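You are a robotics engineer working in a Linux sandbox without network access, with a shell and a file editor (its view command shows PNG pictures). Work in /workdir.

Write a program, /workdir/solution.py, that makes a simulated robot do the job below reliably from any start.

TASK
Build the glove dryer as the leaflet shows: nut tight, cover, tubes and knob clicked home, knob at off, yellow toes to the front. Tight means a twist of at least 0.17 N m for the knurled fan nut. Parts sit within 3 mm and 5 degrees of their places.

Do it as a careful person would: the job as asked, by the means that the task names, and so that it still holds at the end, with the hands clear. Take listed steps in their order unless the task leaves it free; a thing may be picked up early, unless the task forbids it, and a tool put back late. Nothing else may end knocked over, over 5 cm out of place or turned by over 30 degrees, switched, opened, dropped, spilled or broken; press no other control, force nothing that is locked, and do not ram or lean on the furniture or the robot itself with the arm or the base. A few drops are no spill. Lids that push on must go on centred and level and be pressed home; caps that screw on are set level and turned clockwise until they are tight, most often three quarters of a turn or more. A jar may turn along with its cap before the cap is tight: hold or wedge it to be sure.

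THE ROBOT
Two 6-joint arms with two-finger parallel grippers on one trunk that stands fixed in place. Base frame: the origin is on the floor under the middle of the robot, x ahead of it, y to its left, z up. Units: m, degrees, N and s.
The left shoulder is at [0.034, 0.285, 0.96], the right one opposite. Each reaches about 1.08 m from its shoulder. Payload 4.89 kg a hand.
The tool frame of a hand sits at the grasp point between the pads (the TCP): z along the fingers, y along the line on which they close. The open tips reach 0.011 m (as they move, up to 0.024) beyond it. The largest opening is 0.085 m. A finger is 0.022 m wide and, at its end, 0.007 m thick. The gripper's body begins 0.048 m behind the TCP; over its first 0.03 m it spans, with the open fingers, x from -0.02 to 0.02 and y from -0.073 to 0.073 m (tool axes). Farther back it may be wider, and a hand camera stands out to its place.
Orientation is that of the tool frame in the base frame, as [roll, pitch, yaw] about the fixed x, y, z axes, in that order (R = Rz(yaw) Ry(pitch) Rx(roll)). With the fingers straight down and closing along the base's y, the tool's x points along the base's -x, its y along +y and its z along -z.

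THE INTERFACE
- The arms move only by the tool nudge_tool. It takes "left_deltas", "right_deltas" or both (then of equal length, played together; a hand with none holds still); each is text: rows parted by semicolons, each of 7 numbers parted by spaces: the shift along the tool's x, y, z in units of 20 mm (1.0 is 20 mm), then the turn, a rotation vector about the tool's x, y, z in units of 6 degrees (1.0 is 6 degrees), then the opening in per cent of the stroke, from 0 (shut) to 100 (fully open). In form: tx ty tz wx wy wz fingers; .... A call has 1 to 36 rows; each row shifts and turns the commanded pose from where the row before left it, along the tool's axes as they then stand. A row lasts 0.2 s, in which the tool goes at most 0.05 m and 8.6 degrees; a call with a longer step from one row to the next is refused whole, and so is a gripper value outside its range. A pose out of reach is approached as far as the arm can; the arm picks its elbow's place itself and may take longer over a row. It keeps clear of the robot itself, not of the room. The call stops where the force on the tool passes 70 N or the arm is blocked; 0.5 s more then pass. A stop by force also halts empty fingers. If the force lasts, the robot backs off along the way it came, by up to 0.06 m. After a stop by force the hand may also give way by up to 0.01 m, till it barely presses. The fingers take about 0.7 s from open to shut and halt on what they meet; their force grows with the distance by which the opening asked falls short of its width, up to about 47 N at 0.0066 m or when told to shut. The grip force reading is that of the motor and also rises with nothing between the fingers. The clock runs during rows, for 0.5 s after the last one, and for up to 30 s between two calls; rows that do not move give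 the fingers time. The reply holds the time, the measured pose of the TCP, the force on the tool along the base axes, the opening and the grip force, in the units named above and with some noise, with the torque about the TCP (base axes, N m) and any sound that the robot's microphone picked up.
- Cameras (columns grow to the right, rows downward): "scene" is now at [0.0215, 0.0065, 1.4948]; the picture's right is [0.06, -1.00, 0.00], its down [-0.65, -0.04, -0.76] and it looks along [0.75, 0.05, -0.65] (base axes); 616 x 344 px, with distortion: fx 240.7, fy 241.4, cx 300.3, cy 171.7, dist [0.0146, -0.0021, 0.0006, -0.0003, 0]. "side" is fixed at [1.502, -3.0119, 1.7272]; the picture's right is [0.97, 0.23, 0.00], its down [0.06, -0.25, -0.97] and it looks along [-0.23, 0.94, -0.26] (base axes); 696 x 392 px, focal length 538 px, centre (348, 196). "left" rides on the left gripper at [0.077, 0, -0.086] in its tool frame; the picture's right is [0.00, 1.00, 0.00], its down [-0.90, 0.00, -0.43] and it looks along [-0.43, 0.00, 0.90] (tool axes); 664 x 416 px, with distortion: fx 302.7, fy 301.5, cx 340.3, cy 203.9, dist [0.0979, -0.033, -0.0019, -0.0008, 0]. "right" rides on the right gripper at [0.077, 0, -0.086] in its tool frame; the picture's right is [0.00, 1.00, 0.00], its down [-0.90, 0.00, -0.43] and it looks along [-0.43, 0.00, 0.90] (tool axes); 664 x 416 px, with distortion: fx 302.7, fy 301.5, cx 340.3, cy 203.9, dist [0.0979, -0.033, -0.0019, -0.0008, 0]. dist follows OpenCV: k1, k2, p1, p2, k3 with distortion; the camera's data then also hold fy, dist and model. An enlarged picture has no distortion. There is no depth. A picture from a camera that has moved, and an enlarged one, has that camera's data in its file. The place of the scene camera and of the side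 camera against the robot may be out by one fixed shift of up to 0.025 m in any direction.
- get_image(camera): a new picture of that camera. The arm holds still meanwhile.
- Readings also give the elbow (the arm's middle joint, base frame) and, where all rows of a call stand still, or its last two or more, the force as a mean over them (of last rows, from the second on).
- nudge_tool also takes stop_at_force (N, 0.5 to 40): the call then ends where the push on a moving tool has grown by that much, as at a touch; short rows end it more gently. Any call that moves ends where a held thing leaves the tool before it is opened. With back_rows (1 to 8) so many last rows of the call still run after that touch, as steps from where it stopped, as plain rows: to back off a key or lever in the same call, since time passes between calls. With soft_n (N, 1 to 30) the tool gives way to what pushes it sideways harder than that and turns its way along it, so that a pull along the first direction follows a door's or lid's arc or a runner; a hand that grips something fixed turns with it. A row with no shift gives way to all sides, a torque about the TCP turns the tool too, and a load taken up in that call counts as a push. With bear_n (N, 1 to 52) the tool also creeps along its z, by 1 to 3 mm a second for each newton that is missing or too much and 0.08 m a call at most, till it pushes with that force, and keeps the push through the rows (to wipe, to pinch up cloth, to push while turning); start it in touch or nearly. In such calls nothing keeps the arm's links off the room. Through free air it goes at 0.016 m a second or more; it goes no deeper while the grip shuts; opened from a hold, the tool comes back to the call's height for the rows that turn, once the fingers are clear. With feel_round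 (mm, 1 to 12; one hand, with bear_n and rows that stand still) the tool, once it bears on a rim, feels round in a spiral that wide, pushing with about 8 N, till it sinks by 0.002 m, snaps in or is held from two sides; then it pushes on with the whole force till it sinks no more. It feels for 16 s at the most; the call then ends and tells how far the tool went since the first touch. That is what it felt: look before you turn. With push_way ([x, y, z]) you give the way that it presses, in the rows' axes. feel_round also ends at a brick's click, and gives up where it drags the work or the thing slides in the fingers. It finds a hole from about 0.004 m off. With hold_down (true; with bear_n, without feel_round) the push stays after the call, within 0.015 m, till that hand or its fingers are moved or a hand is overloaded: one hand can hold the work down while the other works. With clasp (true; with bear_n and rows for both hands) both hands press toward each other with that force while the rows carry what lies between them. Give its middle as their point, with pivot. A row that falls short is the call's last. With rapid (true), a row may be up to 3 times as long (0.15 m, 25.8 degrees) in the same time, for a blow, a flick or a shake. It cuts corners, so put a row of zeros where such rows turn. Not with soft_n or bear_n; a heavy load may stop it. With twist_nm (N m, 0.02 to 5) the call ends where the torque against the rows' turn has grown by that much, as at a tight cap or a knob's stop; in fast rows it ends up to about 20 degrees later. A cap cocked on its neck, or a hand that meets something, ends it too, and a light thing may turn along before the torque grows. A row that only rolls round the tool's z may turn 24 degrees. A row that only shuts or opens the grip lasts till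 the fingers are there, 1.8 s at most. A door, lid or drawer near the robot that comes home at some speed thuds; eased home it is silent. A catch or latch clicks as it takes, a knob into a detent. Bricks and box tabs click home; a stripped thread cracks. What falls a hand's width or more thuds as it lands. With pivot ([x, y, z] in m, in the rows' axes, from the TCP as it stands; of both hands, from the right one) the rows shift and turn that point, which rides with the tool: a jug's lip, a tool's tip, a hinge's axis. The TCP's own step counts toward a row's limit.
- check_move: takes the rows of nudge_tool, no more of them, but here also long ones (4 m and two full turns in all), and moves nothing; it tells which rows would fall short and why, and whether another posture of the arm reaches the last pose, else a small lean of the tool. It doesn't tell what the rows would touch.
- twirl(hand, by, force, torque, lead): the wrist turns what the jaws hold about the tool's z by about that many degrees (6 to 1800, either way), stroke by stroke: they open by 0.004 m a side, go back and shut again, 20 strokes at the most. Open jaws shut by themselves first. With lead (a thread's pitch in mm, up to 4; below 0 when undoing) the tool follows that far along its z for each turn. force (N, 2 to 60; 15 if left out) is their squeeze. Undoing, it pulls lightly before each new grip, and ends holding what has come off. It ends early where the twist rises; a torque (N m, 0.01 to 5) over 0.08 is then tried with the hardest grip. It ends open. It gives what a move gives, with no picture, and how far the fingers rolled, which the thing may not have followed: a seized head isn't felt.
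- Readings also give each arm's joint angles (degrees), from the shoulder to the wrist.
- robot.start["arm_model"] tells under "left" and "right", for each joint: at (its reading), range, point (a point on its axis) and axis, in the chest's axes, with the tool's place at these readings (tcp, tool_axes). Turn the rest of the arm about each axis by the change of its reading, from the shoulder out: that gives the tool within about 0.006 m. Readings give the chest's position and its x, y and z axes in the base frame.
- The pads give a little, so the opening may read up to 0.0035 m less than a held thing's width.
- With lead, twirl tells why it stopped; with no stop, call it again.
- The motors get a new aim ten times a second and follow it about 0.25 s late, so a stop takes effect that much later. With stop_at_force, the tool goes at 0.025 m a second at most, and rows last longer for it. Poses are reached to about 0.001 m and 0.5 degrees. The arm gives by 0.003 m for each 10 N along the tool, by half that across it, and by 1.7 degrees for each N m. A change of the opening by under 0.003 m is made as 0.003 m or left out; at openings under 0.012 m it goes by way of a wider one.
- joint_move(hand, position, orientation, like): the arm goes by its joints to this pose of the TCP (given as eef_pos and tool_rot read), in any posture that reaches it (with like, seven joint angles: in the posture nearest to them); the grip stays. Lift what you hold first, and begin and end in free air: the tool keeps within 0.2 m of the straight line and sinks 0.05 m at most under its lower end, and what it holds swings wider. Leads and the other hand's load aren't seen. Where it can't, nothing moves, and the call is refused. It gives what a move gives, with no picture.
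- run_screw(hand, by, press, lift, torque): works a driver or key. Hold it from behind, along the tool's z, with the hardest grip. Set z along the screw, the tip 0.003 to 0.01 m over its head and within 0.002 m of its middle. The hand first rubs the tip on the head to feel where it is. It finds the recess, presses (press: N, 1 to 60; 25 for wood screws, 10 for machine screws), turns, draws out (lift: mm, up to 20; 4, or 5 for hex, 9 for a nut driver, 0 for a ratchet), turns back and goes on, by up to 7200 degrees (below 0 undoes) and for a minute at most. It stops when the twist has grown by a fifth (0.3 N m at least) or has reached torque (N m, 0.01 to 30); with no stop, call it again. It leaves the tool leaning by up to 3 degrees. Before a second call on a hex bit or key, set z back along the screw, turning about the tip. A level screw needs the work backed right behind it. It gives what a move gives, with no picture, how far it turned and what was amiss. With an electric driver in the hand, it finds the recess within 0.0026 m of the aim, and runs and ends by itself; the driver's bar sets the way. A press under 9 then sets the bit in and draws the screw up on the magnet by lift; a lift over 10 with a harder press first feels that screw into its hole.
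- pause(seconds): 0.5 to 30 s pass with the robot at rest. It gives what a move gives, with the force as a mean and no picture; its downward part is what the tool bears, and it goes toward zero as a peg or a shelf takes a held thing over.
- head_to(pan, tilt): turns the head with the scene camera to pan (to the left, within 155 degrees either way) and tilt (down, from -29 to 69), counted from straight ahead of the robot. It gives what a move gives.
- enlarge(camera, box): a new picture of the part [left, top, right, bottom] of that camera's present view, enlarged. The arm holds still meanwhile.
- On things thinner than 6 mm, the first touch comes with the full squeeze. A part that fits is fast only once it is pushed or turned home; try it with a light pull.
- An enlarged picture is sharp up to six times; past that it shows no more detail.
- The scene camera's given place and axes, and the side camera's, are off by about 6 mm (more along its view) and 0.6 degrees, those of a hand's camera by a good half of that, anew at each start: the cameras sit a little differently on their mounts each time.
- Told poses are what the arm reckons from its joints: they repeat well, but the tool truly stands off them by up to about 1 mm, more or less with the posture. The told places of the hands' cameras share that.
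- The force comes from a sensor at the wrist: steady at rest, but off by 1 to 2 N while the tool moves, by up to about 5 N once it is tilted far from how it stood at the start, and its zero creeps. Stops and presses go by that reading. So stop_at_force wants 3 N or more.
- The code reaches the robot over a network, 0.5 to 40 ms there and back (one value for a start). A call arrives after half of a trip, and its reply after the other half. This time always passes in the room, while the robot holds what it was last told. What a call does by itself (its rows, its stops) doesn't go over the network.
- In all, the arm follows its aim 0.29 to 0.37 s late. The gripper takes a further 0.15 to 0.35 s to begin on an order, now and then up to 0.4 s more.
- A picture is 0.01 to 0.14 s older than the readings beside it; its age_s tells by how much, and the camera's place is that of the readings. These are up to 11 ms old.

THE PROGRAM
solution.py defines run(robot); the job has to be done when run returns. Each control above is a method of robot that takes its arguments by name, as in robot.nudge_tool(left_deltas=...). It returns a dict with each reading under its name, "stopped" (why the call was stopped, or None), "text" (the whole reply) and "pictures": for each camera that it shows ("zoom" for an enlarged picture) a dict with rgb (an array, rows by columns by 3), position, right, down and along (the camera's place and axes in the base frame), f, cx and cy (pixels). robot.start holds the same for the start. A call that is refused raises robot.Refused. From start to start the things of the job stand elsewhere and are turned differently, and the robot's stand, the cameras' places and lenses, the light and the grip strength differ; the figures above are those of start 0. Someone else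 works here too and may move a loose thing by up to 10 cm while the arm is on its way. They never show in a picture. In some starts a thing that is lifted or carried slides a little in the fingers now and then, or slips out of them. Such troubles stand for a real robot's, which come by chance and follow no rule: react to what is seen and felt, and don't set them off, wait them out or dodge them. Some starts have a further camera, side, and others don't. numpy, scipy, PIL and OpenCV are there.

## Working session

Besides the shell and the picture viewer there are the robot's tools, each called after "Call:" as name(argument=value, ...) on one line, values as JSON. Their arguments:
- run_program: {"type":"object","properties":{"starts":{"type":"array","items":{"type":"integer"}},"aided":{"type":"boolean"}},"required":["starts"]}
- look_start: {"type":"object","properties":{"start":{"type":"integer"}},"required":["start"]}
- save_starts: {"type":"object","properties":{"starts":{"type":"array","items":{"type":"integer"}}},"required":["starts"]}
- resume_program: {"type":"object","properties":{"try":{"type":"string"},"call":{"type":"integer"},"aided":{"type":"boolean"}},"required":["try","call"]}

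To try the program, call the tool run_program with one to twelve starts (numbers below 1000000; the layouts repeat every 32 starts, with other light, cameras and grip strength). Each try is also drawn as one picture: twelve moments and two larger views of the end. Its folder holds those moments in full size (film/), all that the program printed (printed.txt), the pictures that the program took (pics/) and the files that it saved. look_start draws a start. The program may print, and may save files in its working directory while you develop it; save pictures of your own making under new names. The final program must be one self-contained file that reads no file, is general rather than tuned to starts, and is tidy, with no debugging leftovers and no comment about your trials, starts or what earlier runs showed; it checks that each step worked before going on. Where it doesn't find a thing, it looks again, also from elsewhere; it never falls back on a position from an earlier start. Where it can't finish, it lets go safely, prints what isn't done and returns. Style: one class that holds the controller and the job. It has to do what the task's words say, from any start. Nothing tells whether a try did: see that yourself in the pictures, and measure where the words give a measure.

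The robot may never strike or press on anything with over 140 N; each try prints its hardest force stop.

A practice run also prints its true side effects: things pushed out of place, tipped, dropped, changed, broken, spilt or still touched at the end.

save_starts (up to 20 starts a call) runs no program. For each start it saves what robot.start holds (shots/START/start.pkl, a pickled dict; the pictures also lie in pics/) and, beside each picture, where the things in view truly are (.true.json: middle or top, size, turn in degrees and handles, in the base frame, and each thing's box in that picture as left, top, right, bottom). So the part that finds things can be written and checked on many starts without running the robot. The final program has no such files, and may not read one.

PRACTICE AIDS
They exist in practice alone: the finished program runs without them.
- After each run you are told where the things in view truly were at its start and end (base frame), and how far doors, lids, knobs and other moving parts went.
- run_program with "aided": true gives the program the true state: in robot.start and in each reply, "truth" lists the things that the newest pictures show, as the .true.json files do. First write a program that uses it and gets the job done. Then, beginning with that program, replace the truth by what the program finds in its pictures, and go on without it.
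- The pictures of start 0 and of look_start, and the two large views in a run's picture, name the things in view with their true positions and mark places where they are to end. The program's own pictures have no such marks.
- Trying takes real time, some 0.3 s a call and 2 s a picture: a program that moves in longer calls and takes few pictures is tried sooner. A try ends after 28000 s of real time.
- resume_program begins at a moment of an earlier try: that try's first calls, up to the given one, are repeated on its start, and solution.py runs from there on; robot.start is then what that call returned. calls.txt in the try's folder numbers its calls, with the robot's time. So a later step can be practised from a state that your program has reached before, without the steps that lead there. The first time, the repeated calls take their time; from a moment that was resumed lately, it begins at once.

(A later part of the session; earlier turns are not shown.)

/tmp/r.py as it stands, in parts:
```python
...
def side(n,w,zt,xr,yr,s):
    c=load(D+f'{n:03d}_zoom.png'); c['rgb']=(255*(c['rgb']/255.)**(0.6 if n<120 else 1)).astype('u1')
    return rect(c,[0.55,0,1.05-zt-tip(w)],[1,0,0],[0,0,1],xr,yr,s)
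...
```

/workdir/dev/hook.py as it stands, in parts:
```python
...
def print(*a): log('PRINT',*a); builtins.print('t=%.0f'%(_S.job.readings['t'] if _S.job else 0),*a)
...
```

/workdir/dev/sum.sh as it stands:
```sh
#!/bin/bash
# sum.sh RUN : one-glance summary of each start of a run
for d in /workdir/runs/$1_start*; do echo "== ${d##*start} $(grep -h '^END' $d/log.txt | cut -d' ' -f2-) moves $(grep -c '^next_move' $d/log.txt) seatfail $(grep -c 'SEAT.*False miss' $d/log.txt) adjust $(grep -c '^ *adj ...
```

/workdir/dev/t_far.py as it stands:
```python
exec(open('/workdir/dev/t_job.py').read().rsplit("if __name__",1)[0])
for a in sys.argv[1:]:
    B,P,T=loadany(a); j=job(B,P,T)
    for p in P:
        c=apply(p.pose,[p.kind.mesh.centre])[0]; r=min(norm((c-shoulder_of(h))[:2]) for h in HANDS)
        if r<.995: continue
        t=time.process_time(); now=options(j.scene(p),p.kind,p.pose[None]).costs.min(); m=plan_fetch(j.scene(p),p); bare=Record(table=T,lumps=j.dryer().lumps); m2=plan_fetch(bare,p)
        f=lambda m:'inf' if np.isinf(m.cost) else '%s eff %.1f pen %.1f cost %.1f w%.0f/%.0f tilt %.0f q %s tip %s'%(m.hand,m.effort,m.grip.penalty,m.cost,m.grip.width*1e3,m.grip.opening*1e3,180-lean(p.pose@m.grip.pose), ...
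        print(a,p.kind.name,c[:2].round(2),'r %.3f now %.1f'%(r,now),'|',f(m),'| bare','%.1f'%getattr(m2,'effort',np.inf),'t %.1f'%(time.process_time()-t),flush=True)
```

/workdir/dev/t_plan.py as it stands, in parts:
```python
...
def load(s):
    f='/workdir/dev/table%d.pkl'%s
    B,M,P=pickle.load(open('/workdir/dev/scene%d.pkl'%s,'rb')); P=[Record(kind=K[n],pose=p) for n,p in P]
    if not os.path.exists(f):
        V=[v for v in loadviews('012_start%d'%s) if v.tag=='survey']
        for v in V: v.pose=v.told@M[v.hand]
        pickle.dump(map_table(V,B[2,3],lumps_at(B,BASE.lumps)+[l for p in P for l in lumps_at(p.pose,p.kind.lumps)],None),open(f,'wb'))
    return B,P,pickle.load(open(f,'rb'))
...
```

```bash
cd /workdir; dev/sum.sh 018; for s in 141 154 151 140; do echo "=== $s"; grep -n -B7 "PRINT.*slipped" runs/018_start$s/log.txt | grep -v plan_route | cut -c1-230 | sed 's/  */ /g'; done
```

```text
== 135 t 1111 calls 600 views 176 cpu 74 real 1887 MB 225 moves 24 seatfail 0 adjust 0 presshome 0 feel 4 thud 0
== 139 t 211 calls 309 views 236 cpu 73 real 512 MB 222 moves 0 seatfail 0 adjust 0 presshome 0 feel 0 thud 0
== 140 t 1067 calls 608 views 178 cpu 69 real 1851 MB 226 moves 24 seatfail 0 adjust 0 presshome 1 feel 5 thud 0
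== 141 t 543 calls 400 views 249 cpu 85 real 947 MB 222 moves 6 seatfail 0 adjust 0 presshome 0 feel 1 thud 1
== 143 t 1021 calls 541 views 140 cpu 54 real 1711 MB 222 moves 21 seatfail 0 adjust 2 presshome 0 feel 4 thud 0
== 144 t 1077 calls 596 views 175 cpu 77 real 1707 MB 224 moves 23 seatfail 0 adjust 1 presshome 0 feel 3 thud 0
== 146 t 1153 calls 613 views 177 cpu 78 real 1882 MB 222 moves 25 seatfail 0 adjust 1 presshome 0 feel 6 thud 0
== 150 t 1035 calls 560 views 170 cpu 63 real 1746 MB 223 moves 21 seatfail 0 adjust 0 presshome 0 feel 3 thud 0
== 151 t 1243 calls 738 views 245 cpu 92 real 2140 MB 223 moves 25 seatfail 0 adjust 3 presshome 0 feel 8 thud 2
== 154 t 1102 calls 668 views 239 cpu 81 real 1865 MB 225 moves 22 seatfail 0 adjust 2 presshome 0 feel 4 thud 0
=== 141
183- #126 t346 R3 <0.7203 -0.2802 0.8130 l180 h180> w23.6/0.0 g37 F[-1 1 1] 
184- #127 t347 R5 <0.7202 -0.2797 0.8272 l180 h180> w23.6/0.0 g18 F[ 0 1 -1] {'stop_at_force': 8} 
185-install([cover <0.0000 0.0000 0.0610 l0 h0>], <0.8878 -0.1502 0.8008 l0 h16>)
186- bring_over(<0.8878 -0.1502 0.8008 l0 h16>, 0.073)
188- #128 t348 R2 <0.6513 -0.2943 0.8596 l180 h180> w23.6/0.0 g37 F[ 0 1 -1] 
189- #129 t350 R6 <0.7518 -0.2209 0.9109 l180 h-170> w0.0/0.0 g30 F[-1 0 0] STOP stopped in row 4 (right hand): the held thing left the tool; the commanded pose is now the measured one
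190:PRINT trying again, as the cover slipped out of the fingers
--
260- #191 t420 R3 <0.6937 0.1350 0.7813 l139 h-59> w66.9/0.0 g37 F[0 0 2] 
261- #192 t421 R4 <0.6940 0.1350 0.7956 l139 h-59> w66.9/0.0 g36 F[0 0 0] {'stop_at_force': 8} 
262-install([cover <0.0000 0.0000 0.0610 l0 h0>], <0.8872 -0.1518 0.8008 l0 h1>)
263- bring_over(<0.8872 -0.1518 0.8008 l0 h1>, 0.073)
265- #193 t423 R3 <0.6412 0.0885 0.8593 l139 h-60> w24.7/0.0 g2 F[0 0 1] STOP stopped in row 3 (right hand): the held thing left the tool; the commanded pose is now the measured one
266- #194 t424 R1 <0.6412 0.0885 0.8593 l139 h-60> w0.0/0.0 g29 F[1 0 1] heard: thud, thud
267:PRINT trying again, as the cover slipped out of the fingers
=== 154
268- #220 t411 L2 <0.9196 0.5130 0.8590 l170 h-135> w53.9/54.0 g0 F[ 1 0 -1] 
269- find_in_hand() = fit(sup 0.24 match 0.62 seen 121 vals [-0. 0.6 0.5 -0. -0.1 0. 0.6]) 
270- <0.9207 0.5149 0.8259 l0 h45> moved [ 0. 0.6 0.5 -0. -0.1 0. ] truth-
271- #222 t415 L14 <0.8648 -0.0687 0.8989 l170 h147> w53.9/54.0 g0 F[-1 -1 0] 
272- find_in_hand() = fit(sup 0.20 match 0.18 seen 130 vals [-0.4 -0.2 -0.9 0. -0. -0. 0.6]) 
273- <0.8662 -0.0697 0.8644 l0 h-33> moved [-0.4 -0.2 -0.9 0. -0. -0. ] truth-
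274:PRINT trying again, as the filter slipped out of the fingers
=== 151
237-install([filter <0.0000 0.0000 0.0610 l0 h0>], <0.8702 -0.1757 0.7998 l0 h15>)
238- bring_over(<0.8702 -0.1757 0.7998 l0 h15>, 0.068)
240- #183 t388 R3 <0.6626 0.0569 0.8589 l180 h-150> w58.0/54.0 g20 F[1 0 0] 
241- #184 t390 R7 <0.7684 -0.1326 0.8911 l180 h-161> w54.3/54.0 g0 F[0 0 0] STOP stopped in row 6 (right hand): the held thing left the tool; the commanded pose is now the measured one heard: thud
242- find_in_hand() = fit(sup 0.15 match 0.16 seen 140 vals [-0.4 -0.5 0.3 0.1 -0.2 -0. 1.7]) 
243- <0.7680 -0.1331 0.8572 l0 h19> moved [-0.4 -0.5 0.3 0.1 -0.2 -0. ] truth-
244:PRINT trying again, as the filter slipped out of the fingers
--
791- #507 t922 L3 <0.9221 0.2068 0.7703 l180 h165> w35.6/0.0 g42 F[1 1 0] 
792- #508 t923 L4 <0.9222 0.2067 0.7839 l180 h165> w35.6/0.0 g42 F[1 0 0] {'stop_at_force': 8} 
793-set_down(<0.6600 -0.1080 0.7567 l90 h0>)
794- bring_over(<0.6600 -0.1080 0.7567 l90 h0>, 0.045)
796- #509 t924 L4 <0.9183 0.2081 0.9588 l180 h165> w35.6/0.0 g42 F[1 1 0] 
797- #510 t927 L9 <0.7373 -0.0751 0.9581 l180 h179> w0.0/0.0 g22 F[1 1 0] STOP stopped in row 9 (left hand): the held thing left the tool; the commanded pose is now the measured one heard: thud
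798:PRINT trying again, as the short tube slipped out of the fingers
=== 140
388- now [collar <0.7056 0.3149 0.7394 l0 h0>] est-true [-0.4 -5.1 -0.6] yaw 0.0
389- #241 t515 L2 <0.7035 0.3149 0.7796 l170 h180> w62.4/62.0 g0 F[0 0 1] 
390- #242 t516 L3 <0.7057 0.3150 0.7651 l170 h180> w62.4/62.0 g0 F[0 0 1] {'stop_at_force': 6} 
391- #243 t518 L3 <0.7057 0.3151 0.7651 l170 h180> w44.4/44.5 g0 F[0 0 1] 
392- #244 t519 L4 <0.7057 0.3150 0.7788 l170 h180> w44.4/44.5 g0 F[0 0 1] {'stop_at_force': 8} 
393- find_in_hand() = fit(sup 0.05 match 0.00 seen 181 vals [ 0.2 -0. 0.2 -0. -0. -0. -0.8]) 
394- <0.7059 0.3150 0.7533 l0 h-0> moved [ 0.3 -0. 0.2 -0. -0. -0. ] truth-
395:PRINT trying again, as the collar slipped out of the fingers
```

View /workdir/runs/018_start141/film.png

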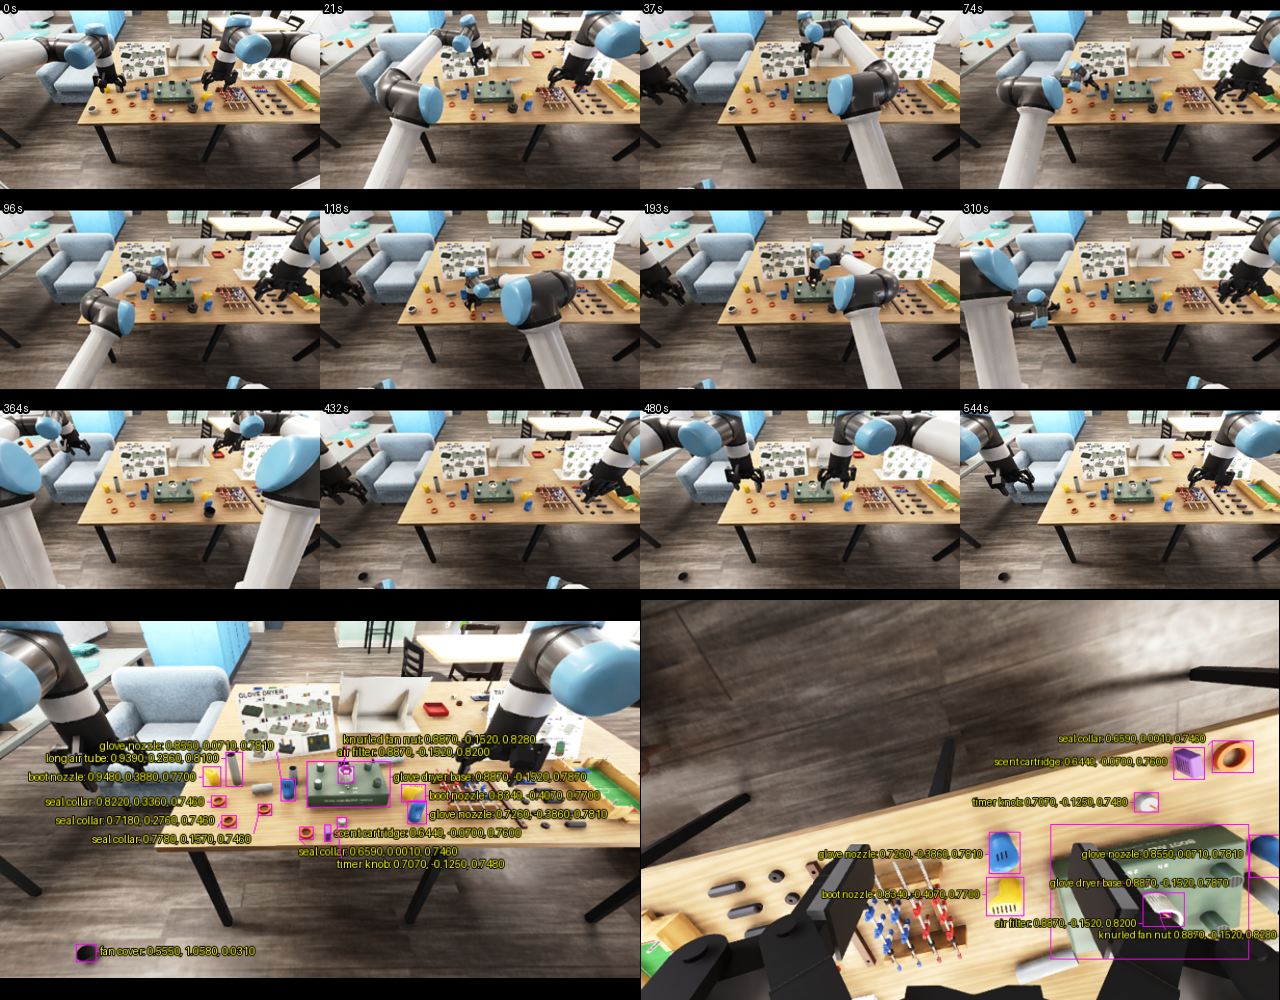

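```bash
cd /workdir && sed -n 190,268p runs/018_start141/log.txt | grep -v "^ *#1[3-8][0-9].* L.* R\|est-true.*yaw.*$^" | grep -v "  \[[a-bd-z]\|  \[co[l]\|  \[car" | cut -c1-250 | sed 's/  */ /g' | tail -22; echo; sed -n 383,389p runs/018_start140/log.txt | cut -c1-220 | sed 's/  */ /g'; grep -A22 "PRINT.*collar slipped" runs/018_start140/log.txt | tail -1 | cut -c1-100;  awk '/PRINT.*collar slipped/{f=1} f&&/^ *\[collar/{print; n++} n>3{exit}' runs/018_start140/log.txt; grep -m3 -A3 "^ *base <" runs/018_start139/log.txt | head -3; grep -m2 "\[fan <" runs/018_start139/log.txt; python3 dev/t_far.py 018_start139
```

```text
 #184 t401 L3 <0.7111 0.1131 0.7818 l140 h120> w80.9/80.4 g0 F[2 0 1] 
 #185 t403 L6 <0.7314 0.0779 0.8299 l140 h120> w80.9/80.4 g0 F[2 0 0] 
next_move([[cover <0.0000 0.0000 0.0610 l0 h0>]]) = MOVE(cover right <0.7150 0.1048 0.7729 l90 h44> tool<0.6965 0.1369 0.7801 l140 h-60> w66 -> <0.8872 -0.1518 0.8008 l0 h1> tool<0.8800 -0.1519 0.8379 l130 h-179> cost 6.5 site) cpu 3.0
pick(MOVE(cover right <0.7150 0.1048 0.7729 l90 h44> tool<0.6965 0.1369 0.7801 l140 h-60> w66 -> <0.8872 -0.1518 0.8008 l0 h1> tool<0.8800 -0.1519 0.8379 l130 h-179> cost 6.5 site))
 park(left)
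 plan_route() = route(room 39 cost 0.62 ) 
 #186 t409 L13 <0.4202 0.4504 1.1195 l180 h-180> w80.9/80.4 g0 F[ 0 0 -1] 
 plan_route() = route(room 31 cost 0.74 ) 
 #187 t414 R25 <0.6759 0.1711 0.8269 l140 h-60> w80.6/80.4 g0 F[0 0 1] 
 look_at_part(right, [cover <0.7150 0.1048 0.7729 l90 h44>])
 now [cover <0.7129 0.1023 0.7745 l91 h-108>] est-true [-0.3 -0.2 0.1] yaw -0.0
 #189 t416 R1 <0.6806 0.1579 0.8126 l139 h-59> w80.6/80.4 g0 F[0 0 1] 
 #190 t418 R9 <0.6939 0.1348 0.7816 l139 h-60> w80.6/80.4 g0 F[0 1 2] {'stop_at_force': 6} 
 #191 t420 R3 <0.6937 0.1350 0.7813 l139 h-59> w66.9/0.0 g37 F[0 0 2] 
 #192 t421 R4 <0.6940 0.1350 0.7956 l139 h-59> w66.9/0.0 g36 F[0 0 0] {'stop_at_force': 8} 
install([cover <0.0000 0.0000 0.0610 l0 h0>], <0.8872 -0.1518 0.8008 l0 h1>)
 bring_over(<0.8872 -0.1518 0.8008 l0 h1>, 0.073)
 plan_route() = route(room 15 cost 0.63 <0.6416 0.0886 0.8598 l139 h-59> <0.8134 -0.1737 0.9116 l130 h-179>) 
 #193 t423 R3 <0.6412 0.0885 0.8593 l139 h-60> w24.7/0.0 g2 F[0 0 1] STOP stopped in row 3 (right hand): the held thing left the tool; the commanded pose is now the measured one
 #194 t424 R1 <0.6412 0.0885 0.8593 l139 h-60> w0.0/0.0 g29 F[1 0 1] heard: thud, thud
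PRINT trying again, as the cover slipped out of the fingers
free_hands()

 plan_route() = route(room 42 cost 0.64 ) 
 #238 t511 R14 <0.4197 -0.4488 1.1199 l180 h-180> w61.6/62.0 g0 F[ 0 0 -1] 
 plan_route() = route(room 51 cost 0.47 ) 
 #239 t514 L10 <0.6940 0.3145 0.8239 l170 h180> w62.4/62.0 g0 F[0 0 2] 
 look_at_part(left, [collar <0.7039 0.3155 0.7394 l0 h0>])
 now [collar <0.7056 0.3149 0.7394 l0 h0>] est-true [-0.4 -5.1 -0.6] yaw 0.0
 #241 t515 L2 <0.7035 0.3149 0.7796 l170 h180> w62.4/62.0 g0 F[0 0 1] 
     [glove nozzle <0.7791 0.3683 0.7394 l0 h160>] 0.58 est-true [-0.9  1.3 -0.1] yaw -0.5
     [collar <0.6740 0.4138 0.7394 l0 h-0>] 0.44 est-true [-1.   0.8 -0.6] yaw -0.0
     [collar <0.7240 0.3830 0.7394 l0 h0>] 0.52 est-true [-1.   1.  -0.6] yaw 0.0
  base <0.8534 -0.2076 0.7383 l0 h-91> est-true [-0.6  0.4 -1.7] yaw 0.1 parts 18 of 18
     [fan <1.0022 -0.0855 0.7383 l0 h0>] 0.80 est-true [ 0.2  0.5 -1.7] yaw 0.0
     [boot nozzle <0.8528 -0.4065 0.7383 l0 h-83>] 0.76 est-true [-1.1 -0.2 -1.6] yaw -0.3
     [fan <1.0022 -0.0855 0.7383 l0 h0>] 0.80 est-true [ 0.2  0.5 -1.7] yaw 0.0
     [fan <1.0019 -0.0851 0.7383 l0 h-0>] 0.75 est-true [-0.1  0.9 -1.7] yaw -0.0
018_start139 fan [ 1.   -0.09] r 1.000 now inf | inf | bare inf t 3.7
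018_start139 collar [1.08 0.41] r 1.017 now 5.7 | left eff 8.7 pen 3.4 cost 14.5 w47/62 tilt 30 q [ 26. 136.  86.  -7.] tip [ 7. -0.  6.] | bare 8.7 t 2.5
```

```bash
cd /workdir && python3 - <<'E'
import json,glob
for s in (0,3,4,5,6,7,8,9,10,11):
    f=glob.glob(f'shots/{s}/pics/*side.json')
    if f: print(s,{k:v for k,v in json.load(open(f[0])).items() if k in('position','f')})
import pickle
d=pickle.load(open('shots/0/start.pkl','rb')); print(d['arm_model']['right'])
E
ls runs/018_start141/film runs/018_start141/pics | head -30; ls runs | head -30 | tr '\n' ' '
```

```text
0 {'position': [1.502, -3.0119, 1.7272], 'f': 538.5}
4 {'position': [1.5218, -2.4714, 1.9507], 'f': 538.5}
5 {'position': [1.7986, -4.8682, 2.1549], 'f': 515.3}
6 {'position': [1.698, -2.6727, 1.9066], 'f': 538.5}
7 {'position': [0.4809, -1.095, 2.0766], 'f': 286.4}
9 {'position': [3.6169, -3.5384, 2.2239], 'f': 538.5}
10 {'position': [1.9377, -2.8082, 1.7345], 'f': 538.5}
{'at': [11.81, 2.4, 0.0, 93.88, 96.29, 89.97, 12.0], 'range': [[-170.0, 170.0], [-95.0, 112.0], [0.0, 0.0], [2.0, 164.0], [-66.0, 273.0], [-170.0, 170.0], [-175.0, 175.0]], 'point': [[0.06, -0.42, 0.0], [0.0318, -0.2849, 0.0], [0.0318, -0.2849, 0.0], [0.076, -0.4095, 0.4246], [0.4574, -0.3298, 0.3817], [0.4314, -0.2054, 0.3817], [0.5293, -0.1849, 0.2817]], 'axis': [[0.0, 0.0, 1.0], [-0.2047, 0.9788, 0.0], [0.0, 0.0, 0.0], [-0.2047, 0.9788, 0.0], [0.2047, -0.9788, 0.0], [-0.9788, -0.2047, 0.0], [-0.0001, 0.0005, -1.0]], 'slides': [False, False, False, False, False, False, False], 'tcp': [0.5293, -0.1848, 0.1396], 'tool_axes': [[-1.0, 0.0034, 0.0001], [0.0034, 1.0, 0.0005], [-0.0001, 0.0005, -1.0]]}
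runs/018_start141/film:
00_0s.png
01_21s.png
02_37s.png
03_74s.png
04_96s.png
05_118s.png
06_193s.png
07_310s.png
08_364s.png
09_432s.png
10_480s.png
11_544s.png

runs/018_start141/pics:
000_left.json
000_left.png
000_right.json
000_right.png
000_scene.json
000_scene.png
000_side.json
000_side.png
002_zoom.json
002_zoom.png
003_zoom.json
003_zoom.png
004_zoom.json
004_zoom.png
005_zoom.json
003_start1 004_start0 005_start0 006_start0 007_start0 008_start0 008_start2 008_start29 008_start6 009_start0 010_start2 010_start34 010_start66 010_start98 011_start2 011_start34 011_start66 011_start98 012_start128 012_start129 012_start130 012_start132 012_start133 012_start135 012_start142 012_start146 012_start147 012_start157 013_start128 013_start129 
```

```bash
cd /workdir && wc -l src/*.py && ls dev
```

```text
   151 src/a_geom.py
   218 src/b_mesh.py
   222 src/c_parts.py
   422 src/d_find.py
   252 src/e_plan.py
   675 src/f_job.py
  1940 total
cal.pkl
e1.py
e2.py
e3.py
e4.py
e5.py
e6.py
e7.py
e8.py
ed.py
fitdims.py
fitpads.py
fitparts.py
hook.py
lg.sh
lib0.py
lib1.py
mk.sh
px.pkl
rect.py
scene128.pkl
scene129.pkl
scene130.pkl
scene132.pkl
scene133.pkl
scene135.pkl
scene142.pkl
scene146.pkl
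scene147.pkl
scene157.pkl
scores.py
seats.py
seats2.py
shape.py
sheet.py
sum.sh
t_far.py
t_find.py
t_hand.py
t_hand2.py
t_job.py
t_map.py
t_plan.py
t_survey.py
table128.pkl
table129.pkl
table130.pkl
table132.pkl
table133.pkl
table135.pkl
table142.pkl
table146.pkl
table147.pkl
table157.pkl
vis.py
```

```bash
cd /workdir && cat src/c_parts.py
```

```text
# --------------------------------------------------------------------------------------
# The gripper
# --------------------------------------------------------------------------------------

STROKE, PLAY = 0.085, 0.014
FINGER_BALLS = 12
CAMERA_MOUNT = shift(0.077, 0, -0.086) @ turn("y", -25.5) @ turn("z", 90)


def finger_reach(opening):
    """How far the finger tips reach beyond the tool's point."""
    return np.sqrt(0.0575 ** 2 - (opening / 2 - 0.0055) ** 2) - 0.033


def finger_screens(opening):
    """Triangles, in the tool's frame, behind which the hand's camera sees nothing."""
    half, tip = opening / 2 / MM, finger_reach(opening) / MM
    skins = [block(12, 7.5, tip - 45, tip + 1, "dark", (0, side * (half + 7), 0)) for side in (-1, 1)]
    skins += [block(17, 24, tip - 85, tip - 38, "dark", (0, side * (half + 16), 0)) for side in (-1, 1)]
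    return np.concatenate([skin[0] for skin in skins])


def finger_pads(opening):
    """The two pads as the hand's camera sees them, in the tool's frame."""
    half, tip = opening / 2 / MM, finger_reach(opening) / MM - 3.5
    return solid(*(block(10, thickness / 2, tip - 34.1, tip, "dark", (0.65, side * (half + middle), 0))
                   for side in (-1, 1) for middle, thickness in ((0.65, 1.9), (4.3, 5.4))))


@functools.lru_cache(None)
def hand_balls(opening):
    """Balls (x, y, z, radius in the tool's frame) that fill the hand, the finger ends first."""
    half, tip = opening / 2 / MM, finger_reach(opening) / MM
    pairs = [(x, y) for x in (-1, 1) for y in (-1, 1)]
    ends = [(7.5 * x, y * (half + 3.5), tip - 3.5, 3.8) for x, y in pairs]
    ends += [(4.5 * x, y * (half + 6.5), tip - back, 7.5) for x, y in pairs for back in (13, 28)]
    rest = [(5 * x, y * (half + 6), tip - 44, 11) for x, y in pairs]
    for y in (-1, 1):
        rest += [(0, y * (half + 22), tip - 54, 15), (0, y * (half / 2 + 42), -59, 17), (0, y * 52, -80, 21)]
    rest += [(0, 0, -88, 42), (0, 0, -125, 46), (0, 0, -160, 46), (0, 0, -200, 48),
             (85, 0, -90, 24), (55, 0, -105, 18), (-42, 0, -90, 26)]
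    return np.array(ends + rest) * MM


# --------------------------------------------------------------------------------------
# The dryer's parts. Each has its origin under its axis and stands along z as it is built in.
# The base's front is toward its -y.
# --------------------------------------------------------------------------------------

ALL_ROUND = np.arange(0, 360, 15)
ACROSS_X, ACROSS_Y = (90, 270), (0, 180)
ON_SIDE, ON_HEAD = turn("y", 90), turn("y", 180)
DECK = 61
FRONT_SPIGOTS, REAR_SPIGOTS = [(-110, -52), (110, -52)], [(-95, 55), (95, 55)]
SHORT, LONG = 80, 140


def grips(width, height, depth, yaws, tilts=range(-90, 91, 10), at_y=0, squeeze=0, penalty=0.0):
    """Ways to pinch a part at that height, so deep between the pads, from above or from a side.

    Near the foot a tilted finger is shifted or raised, so that its corner stays off the table.
    """
    found = []
    for yaw, tilt in itertools.product(yaws, tilts):
        slant = np.clip(1.5 * np.sin(np.radians(2 * tilt)), -1, 1)
        shifts = [(0, 0, 0.0)] if height > 15 or not tilt % 90 else [(2, -5, 0.0), (5.5, 0, 1.5)]
        for rise, aside, shallow in shifts:
            pinch = shift(0, at_y * MM, (height + rise * abs(slant)) * MM) @ hand_down(yaw, tilt)
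            found.append(Record(pose=pinch @ shift(aside * slant * MM, 0, depth * MM - finger_reach(width * MM)),
                                width=width * MM, opening=min(width * MM + PLAY, STROKE), squeeze=squeeze * MM,
                                penalty=penalty + shallow))
    return found


def turned(holds, axis, degrees, height):
    """These grips turned about an axis through the middle of a part that is so high."""
    middle = shift(0, 0, height / 2 * MM)
    return [Record(**{**vars(grip), "pose": middle @ turn(axis, degrees) @ inverse(middle) @ grip.pose}) for grip in holds]


def from_both_ends(holds, height):
    return holds + turned(holds, "y", 180, height)


def fitted(grip, mesh):
    """A grip with the hand's shape, and how far the hand draws back to be clear of the part and to view it."""
    grip.balls = hand_balls(grip.opening)
    grip.clear = finger_reach(grip.opening) - apply(inverse(grip.pose), mesh.corners)[:, 2].min() + 5 * MM
    grip.back = max(0.06, grip.clear + 0.02)
    return grip


def clears_part(grip, lumps):
    """Whether the open hand can come up to the grip without touching the part itself."""
    stations = grip.pose @ shift(0, 0, -np.arange(0, 0.05, 0.008))
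    return (distance_to(lumps, apply(stations, grip.balls[:, :3])) - grip.balls[:, 3]).min() > 2.5 * MM


def rest_on(mesh, tipped, period, wobble=0):
    """A way to rest on a level top. It looks the same after a turn by period; wobble is its doubt in degrees."""
    corners = apply(tipped, mesh.corners)
    middle = (corners.min(0) + corners.max(0)) / 2 * (lean(tipped) > 1)
    return Record(pose=shift(-middle[0], -middle[1], -corners[:, 2].min()) @ tipped, period=period, wobble=wobble)


def kind(name, colour, skins, lumps, holds=(), period=0, push=10, presses=(), two_ended=False, tumbles=(), squashed=()):
    """A kind of part. It looks the same after a turn by period (0: it is round), and push (N) seats it.

    A part that has to click home has presses: ways to set the finger tips on its top.
    tumbles are the ways in which it may rest when it is not upright; squashed is a soft part's shape in the fingers.
    """
    mesh = solid(*skins)
    spins = turn("z", np.arange(0, 360, period) if period else ALL_ROUND)
    if two_ended:
        spins = np.concatenate([spins, spins @ shift(0, 0, 2 * mesh.centre[2]) @ turn("x", 180)])
    return Record(name=name, colour=colour, mesh=mesh, lumps=lumps, period=period, spins=spins, push=push, two_ended=two_ended,
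                  mesh_in_hand=solid(*squashed) if squashed else mesh,
                  grips=[grip for grip in holds if clears_part(fitted(grip, mesh), lumps)],
                  presses=[fitted(grip, mesh) for grip in presses if lean(grip.pose) > 125],
                  rests=[rest_on(mesh, *way) for way in [(np.eye(4), period), *tumbles]])


def base_kind():
    bends = np.radians([0, 30, 60, 90])
    rim = [(4.5 * (1 - np.cos(bend)), 4.5 * (1 - np.sin(bend))) for bend in bends]
    rim += [(DECK - height, inset) for height, inset in rim[::-1]]
    skins = [loft([(height, 150 - inset, 100 - inset, 0) for height, inset in rim] + [(DECK, 0)], "green", sides=4),
             loft([(DECK, 23.2), (64, 23.2), (65, 22.2), (65, 0)], "dark"),
             loft([(65, 3), (94, 3), (94, 0)], "metal", sides=12),
             loft([(DECK, 2.5), (71, 2.5), (71, 0)], "metal", (0, -68, 0), 12),
             loft([(DECK, 23, 12, 0), (79, 23, 12, 0), (79, 20.5, 10, 0), (62, 19.5, 9, 0), (62, 0)],
                  "green", (0, 72, 0), 4)]
    lumps = [lump(150, 100, 0, DECK, 4), lump(3, 3, DECK, 94), lump(23, 12, DECK, 79, 1, (0, 72))]
    for x, y in FRONT_SPIGOTS + REAR_SPIGOTS:
        skins.append(loft([(DECK, 14.9), (87, 14.9), (91, 12.8), (91, 11.4), (91, 0)],
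                          "green green green grille", (x, y, 0), 24))
        lumps.append(lump(15, 15, DECK, 91, at=(x, y)))
    return kind("base", "green", skins, lumps, period=360)


def ring(outer, inner, height, paint, bevel=0.0, oval=0.0):
    rings = [(0, inner + bevel), (0, outer), (height, outer), (height, inner + bevel)]
    rings += [(height - bevel, inner), (bevel, inner)] * bool(bevel) + rings[:1]
    return loft([(at, radius + oval, radius - oval, 0) for at, radius in rings], paint)


def tube_kind(name, length):
    holds = grips(36, length - 26, 10, [0]) + grips(36, length - 14, 5, [0], penalty=1.0)
    return kind(name, "plain", [ring(18, 15.1, length, "plain")], [lump(18, 18, 0, length)], holds, push=37,
                presses=grips(26, length + 4, 4, [0]), two_ended=True, tumbles=[(ON_SIDE, 180)])


BASE = base_kind()
FAN = kind("fan", "plain",
           [loft([(0, 3), (0, 21), (18, 21), (18, 16), (18, 8.1), (18, 3), (0, 3)],
                 "plain blades plain blades plain plain")],
           [lump(21, 21, 0, 18)], from_both_ends(grips(42, 6, 4, [0]), 18), tumbles=[(ON_SIDE, 360), (ON_HEAD, 0)])
NUT = kind("fan nut", "yellow",
           [loft([(0, 3), (0, 9), (1, 9), (1, 12), (11, 12), (11, 3), (0, 3)], "yellow")],
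           [lump(12, 12, 0, 11)], from_both_ends(grips(24.5, 6, 4, [0]), 11), push=6,
           tumbles=[(ON_SIDE, 360), (ON_HEAD, 0)])
FILTER = kind("filter", "plain", [ring(29, 23.2, 38, "plain pleats")], [lump(29, 29, 0, 38)],
              grips(58, 22, 8, [0], squeeze=54), push=6, two_ended=True, tumbles=[(ON_SIDE, 180)])
COVER = kind("cover", "dark",
             [loft([(0, 0), (0, 33.2), (8, 33.2), (35, 33.2), (43, 33.2), (45, 31.2), (45, 11.3), (61, 11.3), (61, 0)],
                   "dark dark slots dark dark dark dark dark")],
             [lump(33.2, 33.2, 0, 45), lump(11.5, 11.5, 45, 61)],
             grips(23.6, 53, 4, [0], [-10, 0, 10]) + from_both_ends(grips(66.4, 31, 8, [0], penalty=0.3), 45),
             push=37, presses=grips(0, 65, 4, [0]), tumbles=[(ON_SIDE, 360), (ON_HEAD, 0, 8)])
KNOB_MARK = solid(patch(1.5, 6.5, "red", (0, 7.5, 16.3)))
KNOB = kind("knob", "plain",
            [loft([(0, 3), (0, 16), (16, 14.2), (16, 0)], "plain"), loft([(0, 0), (0, 3)], "dark"), KNOB_MARK.skin],
            [lump(15.5, 15.5, 0, 16)], grips(30, 9, 4, ALL_ROUND) + turned(grips(31, 7, 4, ALL_ROUND), "y", 180, 16),
            period=360, push=44, presses=grips(0, 20, 4, ALL_ROUND), tumbles=[(turn("y", 93), 360, 3), (ON_HEAD, 0)])
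CARTRIDGE = kind("cartridge", "purple", [block(17.5, 7.5, 0, 40, "purple")], [lump(18, 8, 0, 40, 1)],
                 grips(16, 32, 7, ACROSS_Y) + grips(36, 32, 4, ACROSS_X), period=180, push=37, two_ended=True,
                 tumbles=[(ON_SIDE, 180), (turn("x", 90), 180)])
COLLAR = kind("collar", "orange", [ring(24, 15.3, 12, "orange", 1.3)], [lump(24, 24, 0, 12)],
              grips(48, 6.5, 4, [0], squeeze=44.5), push=5, two_ended=True, tumbles=[(ON_SIDE, 180)],
              squashed=[ring(24, 15.3, 12, "orange", 1.3, oval=1.4)])
SHORT_TUBE, LONG_TUBE = tube_kind("short tube", SHORT), tube_kind("long tube", LONG)
GLOVE = kind("glove nozzle", "blue",
             [loft([(0, 0), (0, 22), (20, 22), (30, 23.6, 16.3, 0), (44, 26.7, 9, 0), (68, 26.7, 7.6, 0),
                    (78, 22, 6.3, 0), (83, 13, 5, 0), (83, 0)], "blue")],
             [lump(22, 22, 0, 28), lump(27, 10, 28, 83)],
             grips(17, 60, 10, ACROSS_Y) + grips(53.5, 58, 8, ACROSS_X, penalty=1.0)
             + grips(44, 14, 5, ALL_ROUND, penalty=1.0), period=180, tumbles=[(turn("x", 100), 360, 8)])
BOOT = kind("boot nozzle", "yellow",
            [loft([(0, 0), (0, 22), (20, 22), (32, 21.5, 23.3, -2), (44, 21, 30.8, -10.7), (54, 19.5, 35, -17),
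                   (58.5, 16.6, 32.6, -17), (60, 14, 30, -17), (60, 0, 0, -17)], "yellow")]
            + [patch(9, 1.3, "stripe", (0, y, 60.1)) for y in range(2, -39, -8)],
            [lump(22, 22, 0, 38), lump(21, 35, 38, 60, at=(0, -16))],
            grips(43, 35, 9, ACROSS_X) + grips(41, 52, 6, ACROSS_X, at_y=-17, penalty=1.0)
            + grips(70, 52, 6, ACROSS_Y, at_y=-17, penalty=2.0)
            + grips(44, 16, 5, ALL_ROUND, penalty=1.0) + turned(grips(44, 50, 6, ACROSS_X + ACROSS_Y), "y", 180, 60),
            period=360, tumbles=[(ON_SIDE, 360, 8), (turn("y", -90), 360, 8), (ON_HEAD, 360, 3)])


def site(part_kind, x, y, seat, entry):
    """A part's place on the base: its foot rests at the height seat and first meets its mate at entry.

    A filled place is fast once its part has clicked or is screwed on, and checked once its views
    have shown the part to sit right; mends counts how often the part was pushed or turned for that.
    """
    return Record(kind=part_kind, pose=shift(x * MM, y * MM, seat * MM), travel=(entry - seat) * MM,
                  filled=False, fast=False, checked=False, views=[], close_up=None, mends=0)


def leaflet_steps():
    """The places to fill, step by step as the leaflet orders them."""
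    return [[site(FAN, 0, 0, 65, 94)],
            [site(NUT, 0, 0, 83, 94)],
            [site(FILTER, 0, 0, DECK, 94)],
            [site(COVER, 0, 0, DECK, 99)],
            [site(KNOB, 0, -68, DECK, 71), site(CARTRIDGE, 0, 72, DECK, 79)],
            [site(COLLAR, x, y, DECK, 91) for x, y in FRONT_SPIGOTS + REAR_SPIGOTS],
            [site(SHORT_TUBE, x, y, 73, 91) for x, y in FRONT_SPIGOTS]
            + [site(LONG_TUBE, x, y, 73, 91) for x, y in REAR_SPIGOTS],
            [site(GLOVE, x, y, 53 + SHORT, 73 + SHORT) for x, y in FRONT_SPIGOTS]
            + [site(BOOT, x, y, 53 + LONG, 73 + LONG) for x, y in REAR_SPIGOTS]]
```

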